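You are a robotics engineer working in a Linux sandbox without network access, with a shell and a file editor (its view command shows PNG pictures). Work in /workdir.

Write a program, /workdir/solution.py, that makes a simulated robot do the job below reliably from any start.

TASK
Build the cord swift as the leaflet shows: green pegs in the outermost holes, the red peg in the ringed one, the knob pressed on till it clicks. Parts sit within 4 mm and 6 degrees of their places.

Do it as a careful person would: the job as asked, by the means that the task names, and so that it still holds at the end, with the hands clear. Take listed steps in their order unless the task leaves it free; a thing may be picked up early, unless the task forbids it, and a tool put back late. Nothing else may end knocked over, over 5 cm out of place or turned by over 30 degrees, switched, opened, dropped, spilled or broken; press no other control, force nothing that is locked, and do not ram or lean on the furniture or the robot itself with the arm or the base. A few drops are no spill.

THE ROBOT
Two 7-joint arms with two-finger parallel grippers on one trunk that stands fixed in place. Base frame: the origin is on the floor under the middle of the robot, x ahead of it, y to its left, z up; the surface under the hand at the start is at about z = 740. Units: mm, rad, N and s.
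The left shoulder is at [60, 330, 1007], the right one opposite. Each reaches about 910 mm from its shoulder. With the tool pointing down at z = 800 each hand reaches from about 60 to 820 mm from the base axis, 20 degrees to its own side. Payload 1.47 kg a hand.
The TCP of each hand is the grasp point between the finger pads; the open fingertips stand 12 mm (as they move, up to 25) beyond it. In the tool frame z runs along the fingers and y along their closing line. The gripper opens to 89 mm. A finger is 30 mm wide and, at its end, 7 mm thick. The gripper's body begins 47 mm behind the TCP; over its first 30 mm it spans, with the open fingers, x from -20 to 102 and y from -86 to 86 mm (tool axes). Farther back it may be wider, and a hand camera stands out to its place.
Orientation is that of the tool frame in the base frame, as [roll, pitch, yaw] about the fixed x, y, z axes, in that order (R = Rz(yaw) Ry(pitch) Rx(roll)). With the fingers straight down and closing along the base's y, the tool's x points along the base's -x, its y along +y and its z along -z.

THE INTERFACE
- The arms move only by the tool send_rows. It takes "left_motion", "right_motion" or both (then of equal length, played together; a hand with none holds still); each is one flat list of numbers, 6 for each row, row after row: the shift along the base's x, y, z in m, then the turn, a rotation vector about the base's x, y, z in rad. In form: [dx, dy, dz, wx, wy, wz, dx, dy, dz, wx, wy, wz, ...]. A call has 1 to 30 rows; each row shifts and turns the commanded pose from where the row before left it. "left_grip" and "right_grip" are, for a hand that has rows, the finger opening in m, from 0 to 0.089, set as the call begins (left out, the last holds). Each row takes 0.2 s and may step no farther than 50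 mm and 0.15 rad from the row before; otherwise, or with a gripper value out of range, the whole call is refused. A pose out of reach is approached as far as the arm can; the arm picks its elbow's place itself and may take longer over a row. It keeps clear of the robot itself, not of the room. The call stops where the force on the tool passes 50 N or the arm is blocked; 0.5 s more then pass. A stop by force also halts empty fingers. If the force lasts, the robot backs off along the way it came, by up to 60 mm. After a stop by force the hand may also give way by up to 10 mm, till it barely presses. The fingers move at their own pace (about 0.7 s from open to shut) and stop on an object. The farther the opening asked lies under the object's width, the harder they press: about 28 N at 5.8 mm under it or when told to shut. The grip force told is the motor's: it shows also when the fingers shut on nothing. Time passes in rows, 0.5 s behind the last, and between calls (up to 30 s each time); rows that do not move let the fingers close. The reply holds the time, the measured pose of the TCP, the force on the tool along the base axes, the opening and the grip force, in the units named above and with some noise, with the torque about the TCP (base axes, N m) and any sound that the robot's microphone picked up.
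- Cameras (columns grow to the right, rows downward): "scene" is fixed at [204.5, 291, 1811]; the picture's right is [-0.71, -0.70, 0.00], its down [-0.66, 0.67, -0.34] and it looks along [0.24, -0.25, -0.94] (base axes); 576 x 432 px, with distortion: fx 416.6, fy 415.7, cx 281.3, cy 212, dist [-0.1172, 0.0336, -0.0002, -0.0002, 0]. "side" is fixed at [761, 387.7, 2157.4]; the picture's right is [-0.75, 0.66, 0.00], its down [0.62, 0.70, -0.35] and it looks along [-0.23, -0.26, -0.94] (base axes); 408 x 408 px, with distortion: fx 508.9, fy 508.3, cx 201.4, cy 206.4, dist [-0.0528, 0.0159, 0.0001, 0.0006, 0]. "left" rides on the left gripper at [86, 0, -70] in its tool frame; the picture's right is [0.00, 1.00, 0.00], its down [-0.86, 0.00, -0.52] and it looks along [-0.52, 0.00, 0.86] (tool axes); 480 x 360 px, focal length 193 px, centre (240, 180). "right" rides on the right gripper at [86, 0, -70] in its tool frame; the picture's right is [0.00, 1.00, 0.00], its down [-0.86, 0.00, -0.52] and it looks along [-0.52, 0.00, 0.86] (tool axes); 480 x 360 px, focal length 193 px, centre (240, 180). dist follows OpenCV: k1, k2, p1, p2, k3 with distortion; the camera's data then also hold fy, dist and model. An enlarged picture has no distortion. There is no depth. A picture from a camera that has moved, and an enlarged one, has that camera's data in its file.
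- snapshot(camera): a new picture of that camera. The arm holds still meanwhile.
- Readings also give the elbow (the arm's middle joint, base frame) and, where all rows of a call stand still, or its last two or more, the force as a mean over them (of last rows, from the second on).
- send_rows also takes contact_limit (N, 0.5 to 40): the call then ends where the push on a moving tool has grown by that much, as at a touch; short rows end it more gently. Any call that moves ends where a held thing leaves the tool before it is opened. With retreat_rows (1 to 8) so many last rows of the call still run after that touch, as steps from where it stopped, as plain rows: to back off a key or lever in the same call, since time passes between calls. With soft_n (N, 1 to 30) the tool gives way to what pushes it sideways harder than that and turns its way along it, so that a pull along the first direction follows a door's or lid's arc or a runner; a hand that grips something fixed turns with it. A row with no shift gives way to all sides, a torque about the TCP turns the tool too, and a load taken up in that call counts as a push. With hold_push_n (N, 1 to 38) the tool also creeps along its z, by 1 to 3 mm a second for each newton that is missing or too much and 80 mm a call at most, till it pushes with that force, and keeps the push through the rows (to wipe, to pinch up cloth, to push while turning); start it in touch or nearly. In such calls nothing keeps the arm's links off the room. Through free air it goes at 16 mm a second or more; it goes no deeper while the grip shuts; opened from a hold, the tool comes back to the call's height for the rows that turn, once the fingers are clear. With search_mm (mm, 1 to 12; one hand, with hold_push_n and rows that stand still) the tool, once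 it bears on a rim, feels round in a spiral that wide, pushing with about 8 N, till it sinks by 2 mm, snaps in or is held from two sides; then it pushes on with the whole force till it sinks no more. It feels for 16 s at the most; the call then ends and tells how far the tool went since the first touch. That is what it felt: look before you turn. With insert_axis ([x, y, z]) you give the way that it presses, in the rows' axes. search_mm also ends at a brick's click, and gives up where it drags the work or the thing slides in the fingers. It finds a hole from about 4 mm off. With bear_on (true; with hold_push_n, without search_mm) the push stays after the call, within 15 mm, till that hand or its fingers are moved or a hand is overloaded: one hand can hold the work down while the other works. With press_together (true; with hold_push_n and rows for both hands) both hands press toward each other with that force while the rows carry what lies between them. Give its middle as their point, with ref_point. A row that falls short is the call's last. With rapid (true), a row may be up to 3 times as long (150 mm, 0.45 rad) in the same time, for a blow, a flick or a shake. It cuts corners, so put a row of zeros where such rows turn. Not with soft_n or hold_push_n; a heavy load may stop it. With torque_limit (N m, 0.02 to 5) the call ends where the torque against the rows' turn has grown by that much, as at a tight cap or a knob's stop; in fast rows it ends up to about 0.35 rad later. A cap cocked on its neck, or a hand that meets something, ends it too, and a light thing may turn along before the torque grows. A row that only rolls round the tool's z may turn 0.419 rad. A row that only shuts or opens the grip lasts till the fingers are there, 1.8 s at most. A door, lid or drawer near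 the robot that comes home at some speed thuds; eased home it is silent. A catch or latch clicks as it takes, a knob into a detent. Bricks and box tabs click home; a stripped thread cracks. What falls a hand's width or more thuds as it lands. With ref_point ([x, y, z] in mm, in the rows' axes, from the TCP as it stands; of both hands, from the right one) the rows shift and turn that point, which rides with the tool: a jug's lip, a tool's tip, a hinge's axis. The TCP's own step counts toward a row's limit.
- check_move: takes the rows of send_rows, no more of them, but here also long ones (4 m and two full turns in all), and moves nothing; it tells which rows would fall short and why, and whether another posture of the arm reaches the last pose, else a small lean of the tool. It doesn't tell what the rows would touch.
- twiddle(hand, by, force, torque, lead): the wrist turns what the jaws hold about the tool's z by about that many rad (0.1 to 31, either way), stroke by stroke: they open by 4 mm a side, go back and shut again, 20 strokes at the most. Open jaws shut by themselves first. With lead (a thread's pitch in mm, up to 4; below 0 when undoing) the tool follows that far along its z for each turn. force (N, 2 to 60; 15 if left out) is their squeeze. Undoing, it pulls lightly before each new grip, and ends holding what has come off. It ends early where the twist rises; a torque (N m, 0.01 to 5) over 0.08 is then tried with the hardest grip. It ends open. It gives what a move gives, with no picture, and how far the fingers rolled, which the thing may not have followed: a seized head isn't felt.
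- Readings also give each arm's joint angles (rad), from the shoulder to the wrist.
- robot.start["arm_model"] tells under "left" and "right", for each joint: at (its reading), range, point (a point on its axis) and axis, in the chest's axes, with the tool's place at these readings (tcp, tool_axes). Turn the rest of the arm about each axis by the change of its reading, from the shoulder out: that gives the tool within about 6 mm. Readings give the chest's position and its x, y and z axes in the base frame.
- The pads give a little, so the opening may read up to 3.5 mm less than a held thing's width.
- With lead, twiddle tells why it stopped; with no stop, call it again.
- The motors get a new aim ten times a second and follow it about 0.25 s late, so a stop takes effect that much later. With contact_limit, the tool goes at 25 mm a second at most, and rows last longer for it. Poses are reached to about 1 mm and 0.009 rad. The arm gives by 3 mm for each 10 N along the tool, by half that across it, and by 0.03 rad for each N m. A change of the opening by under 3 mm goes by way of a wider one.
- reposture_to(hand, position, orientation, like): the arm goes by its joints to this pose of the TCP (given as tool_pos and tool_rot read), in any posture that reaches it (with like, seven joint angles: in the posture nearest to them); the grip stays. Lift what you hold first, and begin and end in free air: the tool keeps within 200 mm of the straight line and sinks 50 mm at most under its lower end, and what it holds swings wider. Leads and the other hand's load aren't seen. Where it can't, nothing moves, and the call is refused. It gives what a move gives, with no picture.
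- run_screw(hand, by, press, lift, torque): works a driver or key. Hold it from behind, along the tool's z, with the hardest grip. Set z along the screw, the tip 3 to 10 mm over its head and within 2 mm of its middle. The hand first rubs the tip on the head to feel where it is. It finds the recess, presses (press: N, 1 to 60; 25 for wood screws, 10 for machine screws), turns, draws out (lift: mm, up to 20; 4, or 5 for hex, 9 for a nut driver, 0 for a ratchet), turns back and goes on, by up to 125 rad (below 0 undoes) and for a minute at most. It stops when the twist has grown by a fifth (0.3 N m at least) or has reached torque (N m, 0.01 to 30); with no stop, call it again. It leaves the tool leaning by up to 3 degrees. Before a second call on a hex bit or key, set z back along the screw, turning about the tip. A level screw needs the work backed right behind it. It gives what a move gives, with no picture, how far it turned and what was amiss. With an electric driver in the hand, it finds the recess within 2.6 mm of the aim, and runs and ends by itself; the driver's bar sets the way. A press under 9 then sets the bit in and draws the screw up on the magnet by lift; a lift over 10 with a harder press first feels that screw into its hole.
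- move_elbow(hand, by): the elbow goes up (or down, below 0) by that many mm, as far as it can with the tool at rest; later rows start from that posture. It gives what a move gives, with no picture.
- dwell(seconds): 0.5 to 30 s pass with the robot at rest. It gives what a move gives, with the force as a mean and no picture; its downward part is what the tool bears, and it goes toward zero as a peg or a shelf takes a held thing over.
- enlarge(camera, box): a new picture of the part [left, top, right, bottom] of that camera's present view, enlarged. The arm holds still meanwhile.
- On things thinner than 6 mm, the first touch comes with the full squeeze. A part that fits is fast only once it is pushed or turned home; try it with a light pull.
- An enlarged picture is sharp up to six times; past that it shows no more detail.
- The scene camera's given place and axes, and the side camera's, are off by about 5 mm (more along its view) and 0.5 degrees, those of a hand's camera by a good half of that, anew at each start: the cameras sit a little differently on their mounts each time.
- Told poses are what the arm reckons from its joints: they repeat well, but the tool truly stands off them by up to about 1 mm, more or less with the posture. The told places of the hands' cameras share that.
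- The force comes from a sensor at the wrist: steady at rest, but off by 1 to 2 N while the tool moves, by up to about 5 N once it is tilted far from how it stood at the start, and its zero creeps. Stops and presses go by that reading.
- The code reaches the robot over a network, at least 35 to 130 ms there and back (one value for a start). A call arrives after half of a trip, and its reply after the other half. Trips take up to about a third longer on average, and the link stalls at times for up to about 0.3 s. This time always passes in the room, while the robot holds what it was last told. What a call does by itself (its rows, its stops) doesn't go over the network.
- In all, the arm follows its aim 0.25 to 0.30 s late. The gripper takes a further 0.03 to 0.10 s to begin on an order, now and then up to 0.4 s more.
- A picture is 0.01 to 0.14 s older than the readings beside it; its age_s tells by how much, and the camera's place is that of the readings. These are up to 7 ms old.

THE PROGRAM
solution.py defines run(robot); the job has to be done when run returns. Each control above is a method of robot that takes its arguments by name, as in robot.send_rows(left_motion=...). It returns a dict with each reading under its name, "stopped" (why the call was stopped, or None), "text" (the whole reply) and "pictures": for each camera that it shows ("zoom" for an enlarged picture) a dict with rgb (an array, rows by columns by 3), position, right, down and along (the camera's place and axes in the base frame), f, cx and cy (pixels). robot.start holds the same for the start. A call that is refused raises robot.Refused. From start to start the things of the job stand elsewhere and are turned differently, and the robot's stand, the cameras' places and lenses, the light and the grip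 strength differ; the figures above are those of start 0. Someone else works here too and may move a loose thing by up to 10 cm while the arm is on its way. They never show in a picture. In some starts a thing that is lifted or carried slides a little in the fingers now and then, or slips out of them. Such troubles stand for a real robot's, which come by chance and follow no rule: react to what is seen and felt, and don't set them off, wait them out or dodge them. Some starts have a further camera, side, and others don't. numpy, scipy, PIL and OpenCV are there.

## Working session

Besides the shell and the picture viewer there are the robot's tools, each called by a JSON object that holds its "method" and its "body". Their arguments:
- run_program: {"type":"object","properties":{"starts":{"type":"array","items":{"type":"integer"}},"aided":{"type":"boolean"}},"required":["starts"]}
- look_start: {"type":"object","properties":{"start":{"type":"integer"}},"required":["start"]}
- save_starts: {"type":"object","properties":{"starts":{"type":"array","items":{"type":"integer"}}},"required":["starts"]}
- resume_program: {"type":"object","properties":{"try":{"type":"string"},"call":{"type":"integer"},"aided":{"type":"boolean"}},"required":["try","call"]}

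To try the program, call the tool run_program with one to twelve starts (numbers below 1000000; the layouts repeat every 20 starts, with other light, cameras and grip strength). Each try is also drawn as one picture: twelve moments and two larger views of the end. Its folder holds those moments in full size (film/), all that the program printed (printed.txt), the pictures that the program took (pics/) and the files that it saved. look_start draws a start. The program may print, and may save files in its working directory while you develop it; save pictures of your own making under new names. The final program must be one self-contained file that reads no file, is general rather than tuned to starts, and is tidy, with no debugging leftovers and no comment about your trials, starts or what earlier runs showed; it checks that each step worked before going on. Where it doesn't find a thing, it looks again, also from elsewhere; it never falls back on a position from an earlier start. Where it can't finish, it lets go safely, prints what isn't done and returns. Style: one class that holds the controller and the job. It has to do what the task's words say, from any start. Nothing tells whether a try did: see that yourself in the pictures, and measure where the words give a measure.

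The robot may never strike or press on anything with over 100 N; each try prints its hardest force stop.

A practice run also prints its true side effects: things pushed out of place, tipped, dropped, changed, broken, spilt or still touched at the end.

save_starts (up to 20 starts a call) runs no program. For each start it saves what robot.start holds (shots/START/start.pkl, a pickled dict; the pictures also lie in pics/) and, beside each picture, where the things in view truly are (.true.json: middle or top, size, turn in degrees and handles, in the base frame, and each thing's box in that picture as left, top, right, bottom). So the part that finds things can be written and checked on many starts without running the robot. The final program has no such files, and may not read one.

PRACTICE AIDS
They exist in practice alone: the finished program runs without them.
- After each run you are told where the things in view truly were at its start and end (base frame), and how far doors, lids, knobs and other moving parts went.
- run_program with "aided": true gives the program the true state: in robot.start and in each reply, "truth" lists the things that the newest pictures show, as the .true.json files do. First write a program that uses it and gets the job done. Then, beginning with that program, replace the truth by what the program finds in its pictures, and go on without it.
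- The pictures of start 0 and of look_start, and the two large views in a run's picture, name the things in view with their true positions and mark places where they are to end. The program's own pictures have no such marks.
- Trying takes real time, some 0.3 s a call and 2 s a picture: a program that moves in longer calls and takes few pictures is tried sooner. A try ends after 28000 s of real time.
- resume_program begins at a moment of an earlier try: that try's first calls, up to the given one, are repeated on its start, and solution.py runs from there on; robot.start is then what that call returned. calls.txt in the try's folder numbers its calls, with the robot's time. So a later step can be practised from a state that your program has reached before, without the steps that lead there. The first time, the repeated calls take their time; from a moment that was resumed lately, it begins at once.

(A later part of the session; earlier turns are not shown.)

```bash
cd /workdir; sed -n 1,390p part4.py
```

```text
# ---------------------------------------------------------------- the controller and the job

class SwiftBuilder:
    """Finds the parts with the hand cameras, plans where to build, and puts the swift together step by step.
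    A step that goes wrong raises RuntimeError; the table is then surveyed again and the step tried anew."""

    def __init__(self, robot):
        self.robot = robot
        self.state = robot.start
        self.mount = {}  # how each hand's camera sits off its told pose
        self.table = None
        self.site = None  # where the pale foot is to lie
        self.pose = {}
        self.built = []
        self.handled = set()  # parts that may lie anyhow after a mishap
        self.held = None
        self.clicked = False  # whether the knob has snapped on
        self.aim = None  # the hand at work and the pose that it is bound for
        self.failures = []
        self.tries = Counter()

    # ------------------------------------------------------------ moving

    def tool(self, hand):
        pose = frame(self.state[f"{hand}_tool_pos"])
        pose[:3, :3] = Rotation.from_euler("xyz", self.state[f"{hand}_tool_rot"]).as_matrix()
        return pose

    def width(self, hand):
        return self.state[f"{hand}_width"]

    def send(self, hand, path, grip=None, **options):
        """Plays tool poses from where the tool stands; tells whether it got to the last one."""
        if grip is not None:
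            options[f"{hand}_grip"] = grip / 1000
        poses = [self.tool(hand), *path]
        rows = [np.r_[(b - a)[:3, 3] / 1000, rotation_between(a, b)] for a, b in zip(poses, path)]
        for first in range(0, len(rows), 30):
            chunk = rows[first:first + 30]
            self.state = self.robot.send_rows(**{f"{hand}_motion": np.ravel(chunk).tolist()}, **options)
            self.listen()
            if self.held and self.width(self.held.hand) < self.held.width - 5:
                held, self.held = self.held, None
                self.grip(held.hand, held.opening)
                raise RuntimeError(f"the {held.name} has slipped out of the fingers")
            if self.state["stopped"] or norm((self.tool(hand) - poses[first + len(chunk)])[:3, 3]) > 8:
                return False
        return True

    def listen(self):
        """Notes whether the knob has snapped on or popped off."""
        heard = "".join(row for row in self.state["text"].splitlines() if row.startswith("heard"))
        if "pop" in heard:
            self.clicked = False
            self.built = [name for name in self.built if name != "knob"]
        elif "snap" in heard:
            self.clicked = True

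    def way(self, hand, goal, step=35.0):
        return line(hand, self.tool(hand), goal, step, SIDE[hand] * self.state[f"{hand}_joint angles"][6])

    def move(self, hand, goal, step=35.0, grip=None):
        """Moves straight through free air; it starts anew where the arm only lagged, not where it met something."""
        for _ in range(3):
            if self.send(hand, self.way(hand, goal, step), grip):
                return
            stopped = self.state["stopped"] or ""
            if "force" in stopped or "outside" in stopped or norm(self.state[f"{hand}_ft_force"]) > 15:
                break
        raise RuntimeError(f"the {hand} arm did not get where it was sent")

    def reposture(self, hand, pose, joints):
        """Goes by the joints to a pose, in the posture nearest to the given one."""
        orientation = Rotation.from_matrix(pose[:3, :3]).as_euler("xyz").tolist()
        self.state = self.robot.reposture_to(hand=hand, position=pose[:3, 3].tolist(), orientation=orientation,
                                             like=[float(angle) for angle in joints])
        if norm((self.tool(hand) - pose)[:3, 3]) > 15:
            raise RuntimeError(f"the {hand} arm did not get into its posture")

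    def mind_elbow(self, hand):
        """Raises an elbow that has swung out to the side, where the wall and the counter are."""
        if abs(self.state[f"{hand}_joint angles"][2]) > 0.3:
            with suppress(self.robot.Refused):
                self.state = self.robot.move_elbow(hand=hand, by=150)

    def feel(self, hand, goal, limit, step=4.0):
        """Moves slowly till the tool meets a force; returns how far it stands over the goal."""
        self.send(hand, line(hand, self.tool(hand), goal, step), contact_limit=limit)
        return (self.tool(hand) - goal)[2, 3]

    def wiggle(self, hand, radius, **options):
        """Rubs round in a small circle, so that a part that bears on an edge finds its way in."""
        circle = lathe((radius, 0), corners=8)
        self.send(hand, [frame(shift) @ self.tool(hand) for shift in (*circle, circle[0], (0, 0, 0))], **options)

    def upthrust(self, hand):
        self.send(hand, [self.tool(hand)] * 3)
        return self.state[f"{hand}_ft_force"][2]

    def grip(self, hand, width):
        self.send(hand, [self.tool(hand)] * 4, width)

    def travel(self, hand, goal, grip=None):
        """Goes to a pose by the lowest way on which the hand and its load keep well clear of everything."""
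        self.aim = hand, goal
        other, = set(SIDE) - {hand}
        if norm(self.tool(other)[:3, 3] - PARK[other]) > 30:
            self.park(other)
        start = self.tool(hand)
        points = hand_skin(round(self.width(hand) if grip is None else grip))
        if self.held:
            points = np.vstack([points, apply(self.held.pose, SHAPES[self.held.name].skin)])
        obstacles = self.obstacles(self.pose)
        tight = clearances(apply(np.array([start, goal]), points), obstacles).min(0)
        obstacles[..., 3] += np.clip(5 - tight, 0, 15)[:, None]  # it may stay as near as it is at either end
        routes = []
        for height in np.arange(min(start[2, 3], goal[2, 3]), 1100, 25):
            a, b = (raised(pose, max(height - pose[2, 3], 0)) for pose in (start, goal))
            hub = [frame((480, 120 * SIDE[hand], max(a[2, 3], b[2, 3])) - pose[:3, 3]) @ pose for pose in (a, b)]
            for stops in ([a, b], [a, *hub, b]):
                path = np.array([a] + [pose for ends in zip(stops, stops[1:]) for pose in line(hand, *ends, 25)])
                if np.isfinite(strain(hand, path, 1)).all():
                    costs = crowding(apply(path, points), obstacles) + arm_crowding(hand, path, obstacles)
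                    routes.append((costs.sum() + height / 100 + len(stops), stops))
        cost, stops = min(routes, key=lambda route: route[0], default=(np.inf, []))
        if not np.isfinite(cost):
            raise RuntimeError(f"there is no clear way for the {hand} hand")
        if not np.allclose(start, stops[0]):
            self.move(hand, stops[0], 20)
        for last, stop in zip(stops, [*stops[1:], goal]):
            for stage in () if np.allclose(last, stop) else reversed(self.way(hand, stop)[::-6]):
                self.move(hand, stage, grip=grip)
                self.mind_elbow(hand)

    def park(self, hand):
        """Takes a hand up in front of its shoulder, out of the other's way."""
        pose = self.tool(hand)
        if pose[2, 3] < 950:
            self.send(hand, line(hand, pose, raised(pose, 960 - pose[2, 3]), 20))
        if norm(pose[:3, 3] - PARK[hand]) < 5:
            return
        try:
            self.reposture(hand, tool_pose(PARK[hand]), PARKED_JOINTS)
        except self.robot.Refused:
            self.move(hand, tool_pose((480, 200 * SIDE[hand], 1080)))
            self.reposture(hand, tool_pose(PARK[hand]), PARKED_JOINTS)

    def unfold(self, hand):
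        """Brings an arm from its start to a posture with the camera outward and the elbow over the shoulder."""
        pose, side = self.tool(hand), SIDE[hand]
        if abs(pose[1, 3]) > 350:
            turn = bearing(hand, pose)
            back = frame((-40 * np.cos(turn), -40 * np.sin(turn), 0)) @ pose
            ahead = upright(yaw=-turn) @ pose
            ahead[:3, 3] = 370, 315 * side, 1110
            for stop in (back, raised(back, 1110 - back[2, 3]), ahead):
                self.move(hand, stop)
        else:
            self.move(hand, raised(pose, 1080 - pose[2, 3]))
        joints, pose = self.state[f"{hand}_joint angles"], self.tool(hand)
        if hand == "left" and abs(joints[2]) > 0.3:
            self.reposture(hand, pose, [-bearing(hand, pose), joints[1], 0, *joints[3:]])
        self.move(hand, tool_pose((400, 280 * side, 1100)))
        self.move(hand, tool_pose((550, 280 * side, 1100)))
        self.reposture(hand, tool_pose((585, 290 * side, 1100)), [0.08, 0.18, 0, 1.44, 0, 1.52, 0.07])

    # ------------------------------------------------------------ seeing

    def look(self, hand, part=None):
        """A view from a hand's camera, or from an enlarged part of it."""
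        if part is None:
            picture = self.robot.snapshot(camera=hand)["pictures"][hand]
        else:
            picture = self.robot.enlarge(camera=hand, box=part)["pictures"]["zoom"]
        pose = frame(picture["position"])
        pose[:3, :3] = Rotation.from_matrix(np.c_[picture["right"], picture["down"], picture["along"]]).as_matrix()
        return SimpleNamespace(rgb=np.float32(picture["rgb"]), pose=pose @ self.mount.get(hand, np.eye(4)),
                               focal=picture["f"], centre=np.array([picture["cx"], picture["cy"]]) - 0.5,
                               colours=None, covers=[(self.tool(hand), gripper_solids(self.width(hand)))])

    def look_closely(self, hand, points):
        """A plain view, and an enlarged one of what lies round some points."""
        plain = self.look(hand)
        pixels, depth = project(plain, points)
        reach = 18 * plain.focal / depth[:, None]
        low, high = (pixels - reach).min(0), (pixels + reach).max(0)
        half = np.clip(((high - low) / (8, 6)).max(), 14, 40) * np.array([4, 3])
        middle = np.clip((low + high) / 2, half, plain.rgb.shape[1::-1] - half)
        return [plain, self.look(hand, [round(edge) for edge in (*middle - half, *middle + half)])]

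    def calibrate(self, hand):
        """Finds how a camera really sits on its mount, from where it sees the open fingers."""
        for x, y, tilt in ((560, 270, 0.5), (600, 150, 0.5), (560, 100, 0.75)):
            self.move(hand, tool_pose((x, y * SIDE[hand], 1080), 0, tilt), grip=OPEN)
            self.grip(hand, OPEN)
            views = [self.look(hand, part) for part in ([80, 190, 200, 280], [280, 190, 400, 280])]
            tool = seen = self.tool(hand)
            for view in views:
                view.covers = [(tool, [box((-20, 20), (36 * s, 64 * s), (-60, -20)) for s in (1, -1)])]
            basis = tool @ frame(CAMERA, (0, -0.8, 0)) @ frame((0, 0, 100))
            for sigma in ((4, 4, 6, FIXED, FIXED, FIXED), (1, 1, 1, 0.005, 0.005, 0.005)):
                seen, share = fit_outline(open_fingers(), seen, basis, sigma, views, [])
            if share > 0.7:
                self.mount[hand] = inv(views[0].pose) @ tool @ inv(seen) @ views[0].pose
                return
        raise RuntimeError(f"the {hand} camera could not be calibrated")

    def tour(self, points=None):
        """Views of the table from both hands, enlarged round some points if there are any. After each failure they
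        are taken from a little elsewhere."""
        aside = 45 * (len(self.failures) % 3)
        views = []
        for hand, side in SIDE.items():
            for x, y, tilt in ((420 + aside, 300, 0.1), (590, 285 - aside, 0.55), (620, 40 + aside, 0.65), (520, 50, 0.2)):
                self.move(hand, tool_pose((x, y * side, 1090), 0, tilt), grip=OPEN)
                views.append(self.look(hand) if points is None else self.look_closely(hand, points)[1])
            self.park(hand)
        return views

    def covers(self, without=()):
        return [(pose, SHAPES[name].solids) for name, pose in self.pose.items()
                if name not in without and name != "leaflet"]

    def fit(self, name, pose, views, spread, loose=FIXED):
        """Fits a part's outline from a pose that may be off by spread in plan and by loose in height."""
        form = SHAPES[name]
        base = stance(form, pose)
        x, y, z = np.ptp(apply(inv(base) @ pose, form.corners), axis=0) / 2
        sigma = spread, spread, loose, loose / max(y, z), loose / max(x, z), spread / max(x, y)
        if name == "knob":
            turn = spread / 20 if tipping(form, pose) else FIXED
            base, sigma = base @ upright(z=z), (spread, spread, loose, FIXED, turn, turn)
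        return fit_outline(form, pose, base, sigma, views, self.covers([name]))

    def presence(self, name, pose, views):
        """The share of a part's outline that a typical one of the views shows at about this pose."""
        shares = [self.fit(name, pose, [view], 1, 1)[1] for view in views]
        return np.median([share for share in shares if share > 0] or [0])

    def track(self, support, views, spread=4.0, turn=0.03):
        """Fits the feet or the arms anew as one cross; the rest moves along. Returns the outline's share found."""
        cross = [name for name in self.built if name.split()[-1] == support.split()[-1]]
        was = self.pose[support]
        local = {name: inv(was) @ self.pose[name] for name in cross}
        form = shape([apply(local[name], solid) for name in cross for solid in SHAPES[name].solids],
                     lines=[ring(apply(local[name], edge.corners), 1) for name in cross
                            for edge in SHAPES[name].lines if edge.facing > 0 and edge.window is None])
        riders = [name for name in self.built if list(STEPS).index(name) >= list(STEPS).index(cross[0])]
        pose, share = fit_outline(form, was, was, (spread, spread, FIXED, FIXED, FIXED, turn), views,
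                                  self.covers(cross))
        for name in self.built if share > 0.35 else ():
            self.pose[name] = (pose @ inv(was) if name in riders else frame((pose - was)[:3, 3])) @ self.pose[name]
        return share

    # ------------------------------------------------------------ surveying

    def survey(self):
        """Looks over the whole table, checks what is built, and finds everything else."""
        views = self.tour()
        if len(self.built) < 2:
            self.built, self.site = [], None
        for name, spread, turn in (("pale foot", 8, 0.06), ("pale arm", 3, 0.25)):
            if name in self.built:
                self.track(name, views, spread, turn)
        self.built = [name for name in self.built if name not in PEGS or self.still_on(name, views)]
        self.find_all(views)
        for name in self.to_do():
            if name in self.handled or name not in self.pose:
                self.search(name, views)

    def still_on(self, name, views):
        """Whether a peg is still where it was put; in doubt it takes a closer look."""
        pose = self.pose[name]
        return (self.presence(name, pose, views) > 0.6
                or self.presence(name, pose, self.tour(apply(pose, SHAPES[name].corners))) > 0.55)

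    def find_all(self, views):
        """Finds the table, the leaflet, the block and the parts that lie flat."""
        top = cv2.morphologyEx(np.uint8(from_above(views, "table", TABLE) > 0.5), cv2.MORPH_OPEN, np.ones((5, 5)))
        if self.table is None:
            _, labels, stats, _ = cv2.connectedComponentsWithStats(top)
            middle, size, angle = cv2.minAreaRect(np.float32(CELLS[labels == 1 + np.argmax(stats[1:, 4])]))
            quarters = round(angle / 90)
            self.table = SimpleNamespace(pose=upright(*middle, TABLE, np.radians(angle - 90 * quarters)),
                                         size=np.roll(size, quarters))
        unclaimed = footprint(self.table.pose, self.table.size, 0)
        was = self.pose
        self.pose = {name: pose for name, pose in was.items() if name in (*self.built, "leaflet")}
        strip = from_above(views, "white", TABLE + 4) * np.roll(top, 15, axis=0) * unclaimed
        (front, score), = patches(strip, (420, 15 * CELL), False, 1)
        if score > 0.3:
            self.pose["leaflet"] = front @ upright(yaw=-np.pi / 2 * np.sign(heading(front))) @ upright(74)
        for name in ("pale foot", "dark foot", "pale arm", "dark arm", "block", "spacer", "collar", "knob"):
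            for known, pose in self.pose.items():
                unclaimed &= ~footprint(pose, SHAPES[known].size, 3)
            if name not in self.built:
                self.find(name, views, unclaimed, was.get(name))
        if "dark arm" in self.pose and "dark arm" not in self.built:
            self.turn_toward("dark arm", views, "red", 80, 20)
        if "block" in self.pose:
            if "block" not in was:
                self.turn_toward("block", views, "green", -120, 90)
            elif self.pose["block"][:3, 0] @ was["block"][:3, 0] < 0:
                self.pose["block"] = self.pose["block"] @ upright(yaw=np.pi)
            for name, x in IN_BLOCK.items():
                self.pose.setdefault(name, self.pose["block"] @ upright(x, 0, 8))

    def find(self, name, views, unclaimed, last_seen):
        """Finds a thing that lies flat by its colour and size, then by its outline."""
        form = SHAPES[name]
        evidence = from_above(views, form.colour, TABLE + form.size[2] / 2) * unclaimed
        best = 0.16 if name in self.handled else 0.1
        for pose, score in patches(evidence, form.size, form.is_round, 2):
            if score > 0.3:
                pose, share = self.fit(name, pose, views, 3)
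                unmoved = name not in self.handled and last_seen is not None and norm((pose - last_seen)[:2, 3]) < 12
                score *= share**2 * (2 if unmoved else 1)
                if score > best:
                    best, self.pose[name] = score, pose

    def turn_toward(self, name, views, colour, x, height):
        """Turns a thing's frame end for end if the colour shows at -x rather than at x."""
        ends = [self.pose[name] @ upright(yaw=yaw) for yaw in (0, np.pi)]
        patch = box(np.arange(x - 12, x + 13, 3), np.arange(-12, 13, 3), (height,))
        self.pose[name] = max(ends, key=lambda pose: sum(
            sample(view, colours(view)[colour], apply(pose, patch)[None]).sum() for view in views))

    def search(self, name, views):
        """Finds a part that may lie anyhow: it follows up the likeliest leads in enlarged views."""
        form = SHAPES[name]
        guesses = [self.pose.pop(name)] if name in self.pose else []
        if STEPS[name].support in self.built and name != "knob":
            guesses.append(self.goals(self.site)[name])
        things = [(SHAPES[known], pose) for known, pose in self.pose.items()]
        if "dark arm" in self.pose:
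            things.append((RING, self.pose["dark arm"] @ upright(80, 0, 20)))
        hints = [(pose, self.fit(name, pose, views, 3, 3)[1] - 0.35) for pose in guesses]
        followed = []
        for _ in range(4):
            leads = [hunt(form, views, self.table, things + followed, spots(self.table, 15, [0])[:, :3, 3]), *hints]
            lead, score = max(leads, key=lambda lead: lead[1])
            if score < 0.08:
                return
            hints = [hint for hint in hints if hint[0] is not lead]
            followed.append((form, lead))
            middle, reach = (lead @ form.middle)[:3, 3], form.size.max() / 2 + 15
            close = self.tour(middle + box((-reach, reach), (-reach, reach), (0,)))
            found, _ = hunt(form, views + close, self.table, things + followed[:-1], np.array([[*middle[:2], TABLE]]))
            near = [pose for pose in guesses if norm((pose - lead)[:2, 3]) < reach]
            pose = self.fit_anyhow(name, lookalikes(name, found) + near, close)
            if name == "knob" and (tumbled := hole_up(pose, close)) is not None:
                pose = rested(form, self.fit(name, tumbled, close, 2)[0])
            if self.presence(name, pose, close) > 0.65:
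                self.pose[name] = pose
                if name == "dark arm":
                    self.turn_toward(name, close, "red", 80, 20)
                return

    def fit_anyhow(self, name, poses, views):
        """The best fit from any of the poses: the part lies flat on the table, or else another thing props it."""
        form, props = SHAPES[name], self.obstacles(self.pose)[1:]
        fits = []
        for pose in poses:
            fits.append(self.fit(name, rested(form, pose), views, 4))
            pose, share = self.fit(name, self.fit(name, pose, views, 3, 3)[0], views, 3, 3)
            fits.append(self.fit(name, rested(form, pose), views, 2))
            if clearances(apply(pose, form.skin), props).min() < 5:
                fits.append((levelled(form, pose) if tipping(form, pose) else pose, share - 0.05))
        return max(fits, key=lambda fit: fit[1] + 0.08 * fit[0][2, 2] ** 3)[0]

    # ------------------------------------------------------------ planning

    def obstacles(self, poses, without=None):
        """The table's top, the walls behind it and to its left, the counter to its right, and the things."""
        x, y = self.table.size / 2
        room = [box((-2000, 2000), (-2000, 2000), (-1, 0)), box((x + 20, 2000), (-2000, 2000), (0, 2000)),
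                box((-2000, 2000), (y + 3, 2000), (0, 2000)), box((-2000, 2000), (-2000, -y - 10), (0, 345))]
        return np.array([obstacle(box_faces(solid), self.table.pose) for solid in room]
                        + [obstacle(SHAPES[name].faces, pose) for name, pose in poses.items() if name != without])

    def goals(self, site):
        """Where every part is to be, going by the parts that are on already."""
        goals = {"site": site}
        for name, step in STEPS.items():
            goals[name] = self.pose[name] if name in self.built else goals[step.support] @ step.place
        del goals["site"]
        return goals
```

```bash
cd /workdir; sed -n 391,760p part4.py
```

```text
    def choose_grasp(self, name, scene, goal):
        """The best hand, opening and tool poses on the part for taking it from the scene and leaving it at the goal."""
        form, obstacles = SHAPES[name], self.obstacles(scene, without=name)
        poses, costs, width = grasps(name, tipping(form, scene[name]))
        slant = np.sin(ROLL) if not form.is_round and abs(np.sin(2 * lean(goal))) > 0.9 else 0
        best = None
        for slack, penalty in ((13, 0), (6, 4)):
            opening = width + slack
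            taking = grasp_costs(scene[name] @ poses, opening, obstacles, self.failures)
            leaving = np.full(taking.shape, np.inf)
            kinds = np.isfinite(taking).any((0, 2))
            leaving[:, kinds] = grasp_costs(goal @ poses[kinds], opening, obstacles, self.failures, slant)
            total = taking.min(2) + leaving.min(2) + costs + penalty
            i, kind = np.unravel_index(np.argmin(total), total.shape)
            if total[i, kind] < (best.cost if best else np.inf):
                best = SimpleNamespace(hand=list(SIDE)[i], width=width, opening=opening, cost=total[i, kind],
                                       take=poses[kind, taking[i, kind].argmin()],
                                       leave=poses[kind, leaving[i, kind].argmin()])
            if best and best.cost < 14:
                break
        return best

    def elbow_room(self, name, poses, goals):
        """How far a loose part at these poses lies from all that is built before its turn."""
        planes = [obstacle(SHAPES[part].faces, goal) for part, goal in before(name, goals).items()]
        return clearances(plan(name, poses), planes).min(-1) if planes else np.full(poses.shape[:-2], np.inf)

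    def on_table(self, points):
        """How far inside the table's edges each set of points stays."""
        return (self.table.size / 2 - np.abs(apply(inv(self.table.pose), points)[..., :2])).min((-1, -2))

    def loose(self):
        return [name for name in STEPS if name not in self.built and name not in IN_BLOCK and name in self.pose]

    def choose_site(self):
        """The place to build at which the fewest parts are in the way and every step is in easy reach."""
        foot = self.pose["pale foot"]
        sites = np.vstack([[upright(*foot[:2, 3], TABLE, heading(foot))],
                           spots(self.table, 20, np.arange(0, np.pi, np.pi / 12))])
        local = self.goals(upright())
        holes = apply(sites, np.array([local[name][:3, 3] for name in GREEN_PEGS]))
        spans = {hand: norm((sites[:, :3, 3] - SHOULDER[hand])[:, :2], axis=-1) for hand in SIDE}
        peg_hand = min(SIDE, key=lambda hand: norm(self.pose["block"][:3, 3] - SHOULDER[hand]))
        farthest = norm((holes - SHOULDER[peg_hand])[..., :2], axis=-1).max(1)
        keep = (np.maximum(*spans.values()) < 760) & (farthest < 800)
        costs = (sum(np.maximum(span - 600, 0) ** 2 for span in spans.values()) + np.maximum(farthest - 680, 0) ** 2)
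        costs = costs / 5000 + 1.5 * (np.arange(len(sites)) > 0)
        sites, costs = sites[keep], costs[keep]
        feet, arms = (np.hstack([plan(name, sites @ local[name]) for name in STEPS if kind in name])
                      for kind in ("foot", "arm"))
        fixed = self.obstacles({name: self.pose[name] for name in ("leaflet", "block") if name in self.pose})[1:]
        gaps = [self.on_table(feet), clearances(arms, fixed).min(1)]
        costs += sum(np.where(gap < 20, np.inf, np.maximum(60 - gap, 0) ** 2 / 800) for gap in gaps)
        goals = self.goals(upright(z=TABLE))
        room = {name: self.elbow_room(name, upright(z=TABLE) @ inv(sites) @ self.pose[name], goals)
                for name in self.loose()}
        for name, gap in room.items():
            costs += np.where(gap < ROOM, 4 if SHAPES[name].is_round else 6, np.maximum(50 - gap, 0) ** 2 / 500)
        best = (np.inf, None)
        for i in np.argsort(costs)[:25]:
            if costs[i] < best[0]:
                cost = costs[i] + self.rehearse(sites[i], [name for name, gap in room.items() if gap[i] < ROOM])
                best = min(best, (cost, sites[i]), key=lambda entry: entry[0])
        if best[1] is None:
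            raise RuntimeError("there is no room to build")
        self.site = best[1]

    def rehearse(self, site, in_the_way):
        """What the grasps of all steps would cost at a site."""
        scene = {name: pose for name, pose in self.pose.items() if name not in in_the_way}
        total = 0.0
        for name, goal in self.goals(site).items():
            if name in scene and not np.allclose(scene[name], goal):
                grasp = self.choose_grasp(name, scene, goal)
                total += 0.3 * grasp.cost if grasp else 100 if name in IN_BLOCK else 8
            scene[name] = goal
        return total

    def free_spot(self, name, angle):
        """A place near by where a part, tipped by an angle, is out of the way, and from which it can be put on the
        swift, or else be righted."""
        form, goals = SHAPES[name], self.goals(self.site)
        yaws = np.arange(0, 2 * np.pi, np.pi / 6) if angle else [0] if form.is_round else np.arange(12) * np.pi / 12
        bases = spots(self.table, 20 if angle == 0 else 30 if name in IN_BLOCK else 50, yaws)
        places = bases @ tipped(form, angle)
        rest = tipping(form, tipped(form, angle))
        righted = tipped(form, max(rest - 1.45, 0.55) if form.is_round else rest - ROLL)
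        points = plan(name, places)
        others = clearances(points, self.obstacles(self.pose, without=name)[1:]).min(1)
        gap = np.minimum.reduce([others, self.elbow_room(name, places, goals) - 10, self.on_table(points) + 10])
        far = np.min([norm((bases[:, :3, 3] - shoulder)[:, :2], axis=-1) for shoulder in SHOULDER.values()], axis=0)
        costs = (np.where(gap < 22, np.inf, np.maximum(60 - gap, 0) ** 2 / 300) + np.maximum(far - 620, 0) ** 2 / 3000
                 + norm((bases - self.pose[name])[:, :3, 3], axis=-1) / 200)
        options = []
        for i in np.argsort(costs)[:min(np.isfinite(costs).sum(), 700)]:
            there = self.choose_grasp(name, self.pose, places[i])
            scene = {**self.pose, **before(name, goals), name: bases[i] @ tipped(form, rest)}
            then = bases[i] @ righted if rest and name not in IN_BLOCK else goals[name]
            if there and (onward := self.choose_grasp(name, scene, then)):
                options.append((costs[i] + 0.3 * (there.cost + onward.cost), i))
                if len(options) == 12:
                    break
        return places[min(options)[1]] if options else None

    # ------------------------------------------------------------ handling

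    def grab(self, name, grasp):
        """Looks at a part from close by and shuts the fingers on it. Gives up if it lies the other way round."""
        hand, form, pose = grasp.hand, SHAPES[name], self.pose[name]
        self.handled.add(name)
        goal = pose @ grasp.take
        standing = name in IN_BLOCK and not tipping(form, pose)
        self.travel(hand, raised(goal, max(HOVER, (900 - goal[2, 3]) * standing)), grasp.opening)
        views = self.look_closely(hand, apply(pose, box((0,), (0,), (form.size[2] / 2 * standing, form.size[2]))))
        poses = lookalikes(name, pose) if name in IN_BLOCK and not standing else [pose]
        part, share = max((self.fit(name, pose, views, 3, 0.7 if askew(form, pose) else FIXED) for pose in poses),
                          key=lambda fit: fit[1])
        if share < 0.5:
            raise RuntimeError(f"the {name} is not where it was")
        if part[:3, 2] @ pose[:3, 2] < 0:
            self.pose[name] = levelled(form, part)
            return False
        self.pose[name] = part
        self.aim = hand, goal
        goal[:3, :3] = (upright(yaw=wrap(tool_yaw(part @ grasp.take) - tool_yaw(goal))) @ goal)[:3, :3]
        goal[:3, 3] = (part @ grasp.take)[:3, 3]
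        self.move(hand, drawn_back(goal, 45))
        for height in (8, 0):
            if self.feel(hand, drawn_back(goal, height), 4) > 3:
                raise RuntimeError(f"the fingers met something over the {name}")
        self.grip(hand, 0)
        if not grasp.width - 5 < self.width(hand) < grasp.width + 3:
            self.grip(hand, grasp.opening)
            raise RuntimeError(f"the fingers did not get hold of the {name}")
        off = (inv(self.tool(hand)) @ goal)[:3, 3] * (1, 0, 1)
        self.held = SimpleNamespace(hand=hand, name=name, pose=frame(off) @ inv(grasp.take), width=self.width(hand),
                                    opening=grasp.opening, origin=self.pose.pop(name), depth=20 * standing)
        return True

    def look_at_load(self, target):
        """Finds how the held part sits in the fingers; returns the views, in which it now counts as a cover."""
        held, tool = self.held, self.tool(self.held.hand)
        form, pose = SHAPES[held.name], tool @ held.pose
        views = self.look_closely(held.hand, np.vstack([target, apply(pose, box((0,), (0,), (0, 20)))]))
        basis = tool @ frame((0, 0, 15), (0, np.arctan2(-tool[2, 0], -tool[2, 2]), 0))
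        best = 0.4
        for slide, turn in [(0, 0.03), (2, 0.12), *((slide, 0.04) for slide in range(7, int(min(form.size[2], 40)), 7))]:
            seen, share = fit_outline(form, drawn_back(tool, -slide) @ held.pose, basis, (2, 0.3, 2.5, 0.004, turn, 0.004), views, [])
            score = share - 0.003 * abs((seen - pose)[2, 3]) - 0.2 * norm(rotation_between(pose, seen))
            if score > best:
                best, held.pose = score, inv(tool) @ seen
        for view in views:
            view.covers.append((tool @ held.pose, form.solids))
        return views

    def press(self, goal):
        """Pushes the held part down onto its seat, which the tool reaches at the goal; tells whether it got there."""
        hand, clicks = self.held.hand, self.held.name == "knob"
        short = self.feel(hand, raised(goal, -3), 3.5) - 3
        for radius in (1.2, 2.2):
            if short > (5 if clicks else 2):
                self.wiggle(hand, radius, hold_push_n=4, insert_axis=[0, 0, -1])
                short = self.feel(hand, raised(goal, -3), 3.5) - 3
        if not clicks:
            return short < 4.5
        if short < 7 and not self.clicked:
            short = self.feel(hand, raised(goal, -4), 15) - 4
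        return self.clicked or short < 0.5

    def slip_in(self, goal):
        """Lets the held peg into its hole with next to no push, which would tip the arms; tells whether it is in."""
        hand = self.held.hand
        free = self.upthrust(hand)
        self.feel(hand, raised(goal, 4), 2.5, 2.5)
        for radius in (1.2, 2.2):
            if self.upthrust(hand) > free + 0.6:
                self.wiggle(hand, radius)
        return self.feel(hand, raised(goal, 1), 2.5, 1.5) < 2.5 and self.upthrust(hand) < free + 1.5

    def leave(self, place, support=None, lead=0):
        """Lifts the held part, carries it and sets it down. place is its pose on the support, or in the base frame;
        lead is how far it slides in there."""
        hand, name = self.held.hand, self.held.name

        def goal(height):
            return raised((self.pose[support] if support else np.eye(4)) @ place @ inv(self.held.pose), height)

        self.move(hand, raised(self.tool(hand), HOVER), 10)
        for _ in range(3):
            self.travel(hand, goal(lead + (40 if name in IN_BLOCK else 30)))
            views = self.look_at_load((goal(lead) @ self.held.pose)[:3, 3])
            if support:
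                if self.track(support, views) < 0.45 and self.track(support, views, 10, 0.1) < 0.45:
                    raise RuntimeError(f"the {support} is not where it was")
                self.pose[support] = self.fit(support, self.pose[support], views, 0.8)[0]
            if all(self.feel(hand, goal(lead + height), 3.5) < 4 for height in (12, 6, 1.5)) and (
                    self.seat(goal(0)) if lead else self.feel(hand, goal(-3), 3.5) < 9):
                self.let_go(goal(0) @ self.held.pose)
                return
            self.move(hand, raised(self.tool(hand), 15 + max((goal(lead) - self.tool(hand))[2, 3], 0)), 10)
        raise RuntimeError(f"the {name} does not go into its place")

    def seat(self, goal):
        on_arms = self.held.name in PEGS and (goal @ self.held.pose)[2, 3] > TABLE + 30
        return self.slip_in(goal) if on_arms else self.press(goal)

    def let_go(self, pose):
        """Opens the fingers and takes the hand away; makes sure that a part left upright has stayed at the pose."""
        held, self.held = self.held, None
        hand, name, form = held.hand, held.name, SHAPES[held.name]
        self.pose[name], tool = pose, self.tool(hand)
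        if abs(tool[2, 1]) > 0.5:  # a bar on its edge: the upper finger tips it over as the hand draws back
            self.grip(hand, held.width + 3)
            self.move(hand, frame(tool[:3, 2] * (-50, -50, 0)) @ tool, 4)
        self.grip(hand, held.opening)
        self.move(hand, raised(self.tool(hand), HOVER), 12)
        if lean(pose) > 0.2 or name == "knob" and self.clicked:
            return
        views = self.look_closely(hand, apply(pose, box((0,), (0,), (0, form.size[2]))))
        seen, share = self.fit(name, pose, views, 1.5, 2 if name in PEGS else FIXED)
        if share < 0.45 or abs((seen - pose)[2, 3]) > 4:
            raise RuntimeError(f"the {name} has not stayed where it was put")
        self.pose[name] = upright(*seen[:2, 3], pose[2, 3], heading(seen))

    def shift(self, name, spot):
        """Moves a part to a spot on the table. If it is left tipped there, it may roll or fall and is sought anew."""
        grasp = self.choose_grasp(name, self.pose, spot)
        if self.grab(name, grasp):
            self.leave(spot @ grasp.leave @ inv(grasp.take))
            if lean(spot) > 0.2:
                self.find_again(name, grasp.hand)
            else:
                self.handled.remove(name)

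    def find_again(self, name, hand):
        self.park(hand)
        self.search(name, self.tour())

    def put_aside(self, name):
        """Moves a part to a free place, and rights it on the way as far as the wrist allows."""
        form, pose = SHAPES[name], self.pose[name]
        angle = abs(tipping(form, pose))
        if name in IN_BLOCK:
            angles = [QUARTER]
        elif angle and form.is_round:
            angles = [rest for rest in (0.35, 0.5, 0.6, 2.0) if 0.1 < angle - rest < 1.75] + [angle]
        else:
            angles = [max(angle - ROLL, 0), angle]
        if not self.choose_grasp(name, self.pose, pose):
            self.rake(name)
            return
        for angle in angles:
            if (spot := self.free_spot(name, angle)) is not None:
                self.shift(name, spot)
                return
        raise RuntimeError(f"there is no free place for the {name}")

    def rake(self, name):
        """Rolls or drags a part that the fingers can't get round toward the open, under the shut fingertips."""
        form, pose, obstacles = SHAPES[name], self.pose[name], self.obstacles(self.pose, without=name)
        base, rod = stance(form, pose), name in IN_BLOCK
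        top = apply(pose, form.corners)[:, 2].max() - base[2, 3] + finger_tip(0)
        offsets = np.linspace(-0.25, 0.25, 5) * form.size[2] if rod else [0]
        strokes = [(np.inf,) * 4]
        for way, gain in product((QUARTER, -QUARTER) if rod else np.arange(12) * np.pi / 6, (2, 5, 10, 17, 25)):
            shift = gain * upright(yaw=heading(base) + way)[:3, 0]
            was, will = np.exp(-clearances(plan(name, np.array([pose, frame(shift) @ pose])), obstacles[1:]) / 40).sum(1)
            for x, end in product(offsets, (0, np.pi)) if will < was else ():
                start = base @ upright(x, 0, top, way) @ tool_pose((13 - gain, 0, 0), end)
                ends = np.array([start, frame(2 * shift) @ start])
                costs = grasp_costs(ends, 0, obstacles, self.failures).max(1) + 100 * (will - was) / was + abs(x) / 20
                strokes += [(cost, hand, start, 2 * shift) for cost, hand in zip(costs, SIDE)]
        cost, hand, start, stroke = min(strokes, key=lambda option: option[0])
        if not np.isfinite(cost):
            raise RuntimeError(f"the {name} lies out of the fingers' reach")
        self.handled.add(name)
        self.travel(hand, raised(start, HOVER), 0)
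        if self.feel(hand, raised(start, 8), 3) > 3 or self.feel(hand, raised(start, -3), 2) > 7:
            raise RuntimeError(f"the fingers met something over the {name}")
        self.send(hand, line(hand, self.tool(hand), frame(stroke) @ self.tool(hand), 2.5), hold_push_n=3)
        self.move(hand, raised(self.tool(hand), HOVER), 12)
        self.find_again(name, hand)

    def stand_clear(self):
        """Puts what is held back, or else sets it down where it is, and takes both hands away."""
        try:
            if self.held:
                self.leave(self.held.origin, lead=self.held.depth)
        except (RuntimeError, self.robot.Refused) as trouble:
            print(f"Trouble: {trouble}")
        if self.held:
            held, self.held = self.held, None
            self.feel(held.hand, raised(self.tool(held.hand), TABLE - self.tool(held.hand)[2, 3]), 3)
            self.grip(held.hand, held.opening)
        for hand in sorted(self.mount, key=lambda hand: self.tool(hand)[2, 3]):
            self.park(hand)

    # ------------------------------------------------------------ the job

    def to_do(self):
        """The steps that are left, up to one that has to be given up; of the pegs, each is given up by itself."""
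        steps = []
        for name in STEPS:
            if name not in self.built and self.tries[name] < PATIENCE:
                steps.append(name)
            elif name not in self.built and name not in PEGS:
                break
        return steps

    def advance(self, name):
        """Puts a part on, or first moves one that is in the way or lies where it can't be taken from."""
        self.tries[name] += 1
        for needed in (name, *["block"] * (self.site is None)):
            if needed not in self.pose:
                self.tries[name] += 2
                raise RuntimeError(f"the {needed} was not found")
        if self.site is None:
            self.choose_site()
        form, step, goals = SHAPES[name], STEPS[name], self.goals(self.site)
        standing = {part: goals[part] for part in [*self.built, name]}
        for part in sorted(self.loose(), key=lambda part: -self.pose[part][2, 3]):
            pose = self.pose[part]
            in_the_way = askew(SHAPES[part], pose) or self.elbow_room(part, pose, standing) < ROOM - 6
            if tipping(SHAPES[part], pose) or part != name and in_the_way:
                self.put_aside(part)
                return
        off = inv(goals[name]) @ self.pose[name]
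        over_place = (norm(off[:2, 3]) < 5 and off[2, 3] < step.lead + 2 and lean(off) < 0.15
                      and (form.is_round or abs(off[1, 0]) < 0.1))
        if step.support == "site" and over_place:
            self.built.append(name)
        elif not (grasp := self.choose_grasp(name, self.pose, goals[name])):
            self.put_aside(name)
        elif step.support == "site":
            self.shift(name, self.site)
        elif self.grab(name, grasp):
            if over_place and self.seat(raised(self.tool(grasp.hand), -off[2, 3])):
                self.let_go(goals[name] @ upright(yaw=heading(off)))
            else:
                self.leave(step.place @ grasp.leave @ inv(grasp.take), step.support, step.lead)
            self.built.append(name)

    def work(self):
        """Surveys the table and does the steps that are left; tells whether it found none."""
        for hand in SIDE:
            if hand not in self.mount:
                self.unfold(hand)
                self.calibrate(hand)
                self.park(hand)
        self.survey()
        finished = not self.to_do()
        while self.to_do():
            self.advance(self.to_do()[0])
        return finished

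    def run(self):
        for rounds_left in reversed(range(ROUNDS)):
            try:
                self.stand_clear()
                if rounds_left < 2 or self.work():
                    break
            except Exception as trouble:
                print(f"Trouble: {trouble}")
                self.failures += [self.aim] if self.aim else []
        missing = [name for name in STEPS if name not in self.built]
        print(f"Not put on: {', '.join(missing)}." if missing else "The swift is built.")


def run(robot):
    SwiftBuilder(robot).run()
```

```bash
cd /workdir; for f in part*.py; do awk -v f=$f 'length>120{print f":"NR": "length}' $f; done; python3 -m pyflakes g.py 2>&1 | head; cat dev.py; cat ed.py
```

```text
part4.py:216: 123
part4.py:537: 121
part4.py:538: 134
part4.py:657: 121
python3.13: No module named pyflakes


# ======================= DEV =======================
import pickle, time, traceback
INJECT={}   # name -> probability
#INJECT#
np.set_printoptions(precision=2, suppress=True, linewidth=220)
QUIET=False; LOG=open('log.txt','w'); FITS=[]; VIEWS=[]; SNAPS=[]
def log(*a): print(*a,file=LOG,flush=True)
NAMES={'pale swift foot':'pale foot','dark swift foot':'dark foot','pale swift arm':'pale arm','dark swift arm':'dark arm','white spacer':'spacer','brass collar':'collar','steel axle':'axle','yellow ball knob':'knob','short red peg':'red peg','peg block':'block','long green peg':'green'}
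_fit=fit_outline
def fit_outline(form,pose,basis,sigma,views,covers,*a,**k):
    t=time.process_time(); r=_fit(form,pose,basis,sigma,views,covers,*a,**k); Q,q=r[:2]
    if QUIET: return r
    name=next((n for n,f in SHAPES.items() if f is form),'other')
    D=inv(basis)@Q@inv(pose)@basis
    log(f'    fit#{len(FITS)} {name} q={q:.2f} d={D[:3,3].round(1)} r={np.degrees(Rotation.from_matrix(D[:3,:3]).as_rotvec()).round(1)} mid={(Q@form.middle)[:3,3].round(1)} yaw={np.degrees(heading(Q)):.1f} lean={np.degrees(lean(Q)):.0f}')
    FITS.append(dict(name=name,form=form if name=='other' else None,pose=pose,basis=basis,sigma=sigma,views=[(v.id,list(v.covers)) for v in views],covers=covers,out=Q,share=q))
    return r
_hunt=hunt
def hunt(form,*a,**k):
    r=p,s=_hunt(form,*a,**k); log('    hunt',(p@form.middle)[:3,3].round().tolist(),round(np.degrees(lean(p))),round(float(s),2)); return r
class Spy:
    def __init__(s,robot): s.r=robot; s.n=0; s.start=robot.start; s.Refused=robot.Refused; s.truth=None; s.ey=0
    def __getattr__(s,name):
        def call(**k):
            r=getattr(s.r,name)(**k); s.n+=1
            if 'truth' in r: s.truth=r['truth']
            if 'left_elbow' in r: s.ey=max(s.ey,r['left_elbow'][1]*(s.n>20))
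            extra=[l for l in r['text'].split('\n') if l and not l.startswith(('clock','left','right','chest','truth','stopped in','stops so','picture','camera'))] if name not in('snapshot','enlarge') else []
            if extra: log('    TEXT',s.n,extra)
            if 'leant' in r['text']: print('LEANT',s.n)
            return r
        return call
class Dev(SwiftBuilder):
    rng=None; doom=None; dropped=Counter()
    def st(s,h): return f"#{s.robot.n} t={s.state['clock']} {h[0]} p={s.tool(h)[:3,3]} F={np.array(s.state[h+'_ft_force'])} w={s.width(h)}"
    def truths(s,n,near=None):
        for t in s.robot.truth or []:
            if NAMES.get(t['name'],'?') in n and (n[0]!='g' or (t['tilt']>8 if near is None else norm(np.array(t['centre'][:2])-near)<30)): log('    truth',t['name'],t['centre'],t['yaw'],t['tilt'],t['foot_top_z'])
    def look(s,h,part=None):
        v=super().look(h,part); v.id=len(VIEWS)
        VIEWS.append(dict(jpg=cv2.imencode('.png',v.rgb.astype('u1'))[1],pose=v.pose,focal=v.focal,centre=v.centre,covers=list(v.covers),call=s.robot.n,truth=s.robot.truth,hand=h))
        n=getattr(s,'now',None)
        if n and part is None and s.tool(h)[2,3]<1050: s.truths(n,s.tool(h)[:2,3])
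        return v
    def send(s,h,path,grip=None,**k):
        if s.held and s.doom is not None and 'contact_limit' not in k and len(path)>1:
            if s.doom<len(path):
                cut=int(s.doom)+1; s.doom=None; s.dropped[s.held.name]+=1; held,s.held=s.held,None; super().send(h,path[:cut])
                log('INJECT drop',held.name,s.st(h)); super().send(h,[s.tool(h)]*2,held.opening); super().send(h,[raised(s.tool(h),2)]*2); s.held=None
                raise RuntimeError(f'the {held.name} has slipped (injected)')
            s.doom-=len(path)
        try: ok=super().send(h,path,grip,**k)
        except RuntimeError: log('  ',s.st(h),s.state['stopped']); raise
        e=s.tool(h)-path[-1]; el=np.array(s.state[h+'_elbow'])-SHOULDER[h]; b=bearing(h,s.tool(h))
        side=-el[0]*np.sin(b)+el[1]*np.cos(b)
        if 'hold_push_n' in k or not ok or grip==0 or abs(side)>150 or (k and len(path)>2 and s.held) or (s.held and len(path) in(3,10) and np.allclose(path[-1],path[0],atol=3)): log('  ',s.st(h),k or '',f'e={e[:3,3]}','' if ok else 'STOP '+str(s.state['stopped']).replace('stopped in ','').replace('the force on the tool changed by as much as','')[:(70 if 'contact_limit' not in k else 6)],f'ELBOW {side:.0f} {s.state[h+"_elbow"]}' if abs(side)>150 else '')
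        return ok
    def mind_elbow(s,h):
        n=s.robot.n; e=s.state[h+'_elbow']; t=s.state['clock']; T=s.tool(h); super().mind_elbow(h)
        if s.robot.n>n and (norm((s.tool(h)-T)[:3,3])>2 or s.state['stopped'] or s.state['clock']-t>2.5): log('    elbow',h[0],T[:3,3].round(),e,'->',s.state[h+'_elbow'],round(s.state['clock']-t,1),(s.tool(h)-T)[:3,3],s.state['stopped'])
    def grab(s,n,g):
        s.now=n; T=s.pose[n]@g.take
        log('TAKE',n,s.st(g.hand),f'cost {g.cost:.1f} tilt {np.arcsin(T[2,0]):.2f} yaw {tool_yaw(T):.2f} open {g.opening} at {g.take[:3,3].round()}')
        r=super().grab(n,g)
        s.rng=s.rng or np.random.default_rng(int(abs(s.mount['left'][0,3])*1e6))
        p=INJECT.get(n.rstrip(' 1234'),0)
        s.doom=s.rng.uniform(1,22) if r and not s.dropped[n] and s.rng.random()<p else None
        return r
    def leave(s,*a,**k):
        log('LEAVE',s.held.name,f'#{s.robot.n}',a[1:]); return super().leave(*a,**k)
    def survey(s,*a,**k):
        s.now=None; log('SURVEY',f'#{s.robot.n}'); r=super().survey(*a,**k); log('  missing',[n for n in SHAPES if n not in s.pose])
        SNAPS.append(dict(tag='survey',table=s.table,pose=dict(s.pose),built=list(s.built),site=s.site,view=len(VIEWS),call=s.robot.n)); return r
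    def search(s,n,views):
        log('SEARCH',n,f'#{s.robot.n} snap {len(SNAPS)}'); SNAPS.append(dict(tag=n,table=s.table,pose=dict(s.pose),built=list(s.built),site=s.site,view=len(VIEWS),views=[v.id for v in views],call=s.robot.n))
        super().search(n,views); s.truths(n)
        if n in s.pose: Q=s.pose[n]; log('  FOUND',n,(Q@SHAPES[n].middle)[:3,3],Q[:3,2],round(np.degrees(lean(Q))))
        else: log('  NOTFOUND',n)
    def advance(s,n):
        try: return super().advance(n)
        except RuntimeError as e: log('TROUBLE',repr(e),f'#{s.robot.n}'); raise
    def work(s):
        try: return super().work()
        except RuntimeError: raise
        except Exception: log('BUG',traceback.format_exc()); raise
    def presence(s,n,p,v):
        global QUIET; QUIET=True; r=super().presence(n,p,v); QUIET=False; log('    presence',n,round(r,2),round(v[0].focal)); return r
    def fit_anyhow(s,*a):
        global QUIET; QUIET=True; r=super().fit_anyhow(*a); QUIET=False; return r
    def rake(s,n):
        log('RAKE',n,f'#{s.robot.n}'); return super().rake(n)
    def put_aside(s,n):
        log('ASIDE',n,round(np.degrees(tipping(SHAPES[n],s.pose[n]))),f'#{s.robot.n}'); return super().put_aside(n)
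    def press(s,goal):
        r=super().press(goal)
        if s.held.name=='knob': log('    knob pressed',r,s.clicked,(s.tool(s.held.hand)-goal)[:3,3])
        return r
def run(robot):
    B=Dev(Spy(robot)); t=time.time()
    try: B.run()
    except Exception: log(traceback.format_exc()); print(traceback.format_exc()[-300:])
    finally:
        log('END',len(B.built),round(time.time()-t),round(time.process_time()),B.state['clock'],'wallgap',B.table and round(B.table.pose[1,3]+B.table.size[1]/2-B.robot.ey),'MB',__import__('resource').getrusage(0).ru_maxrss//1000)
        for t in B.robot.truth or []: log('  final',t['name'],t['centre'],t['yaw'],t['tilt'],t['foot_top_z'])
        pickle.dump((VIEWS,FITS,SNAPS),open('fits.pkl','wb'))
import sys
def edit(fn,*pairs):
    s=open('/workdir/'+fn).read()
    for a,b in zip(pairs[::2],pairs[1::2]):
        assert s.count(a)==1,(s.count(a),a)
        s=s.replace(a,b)
    open('/workdir/'+fn,'w').write(s)
```

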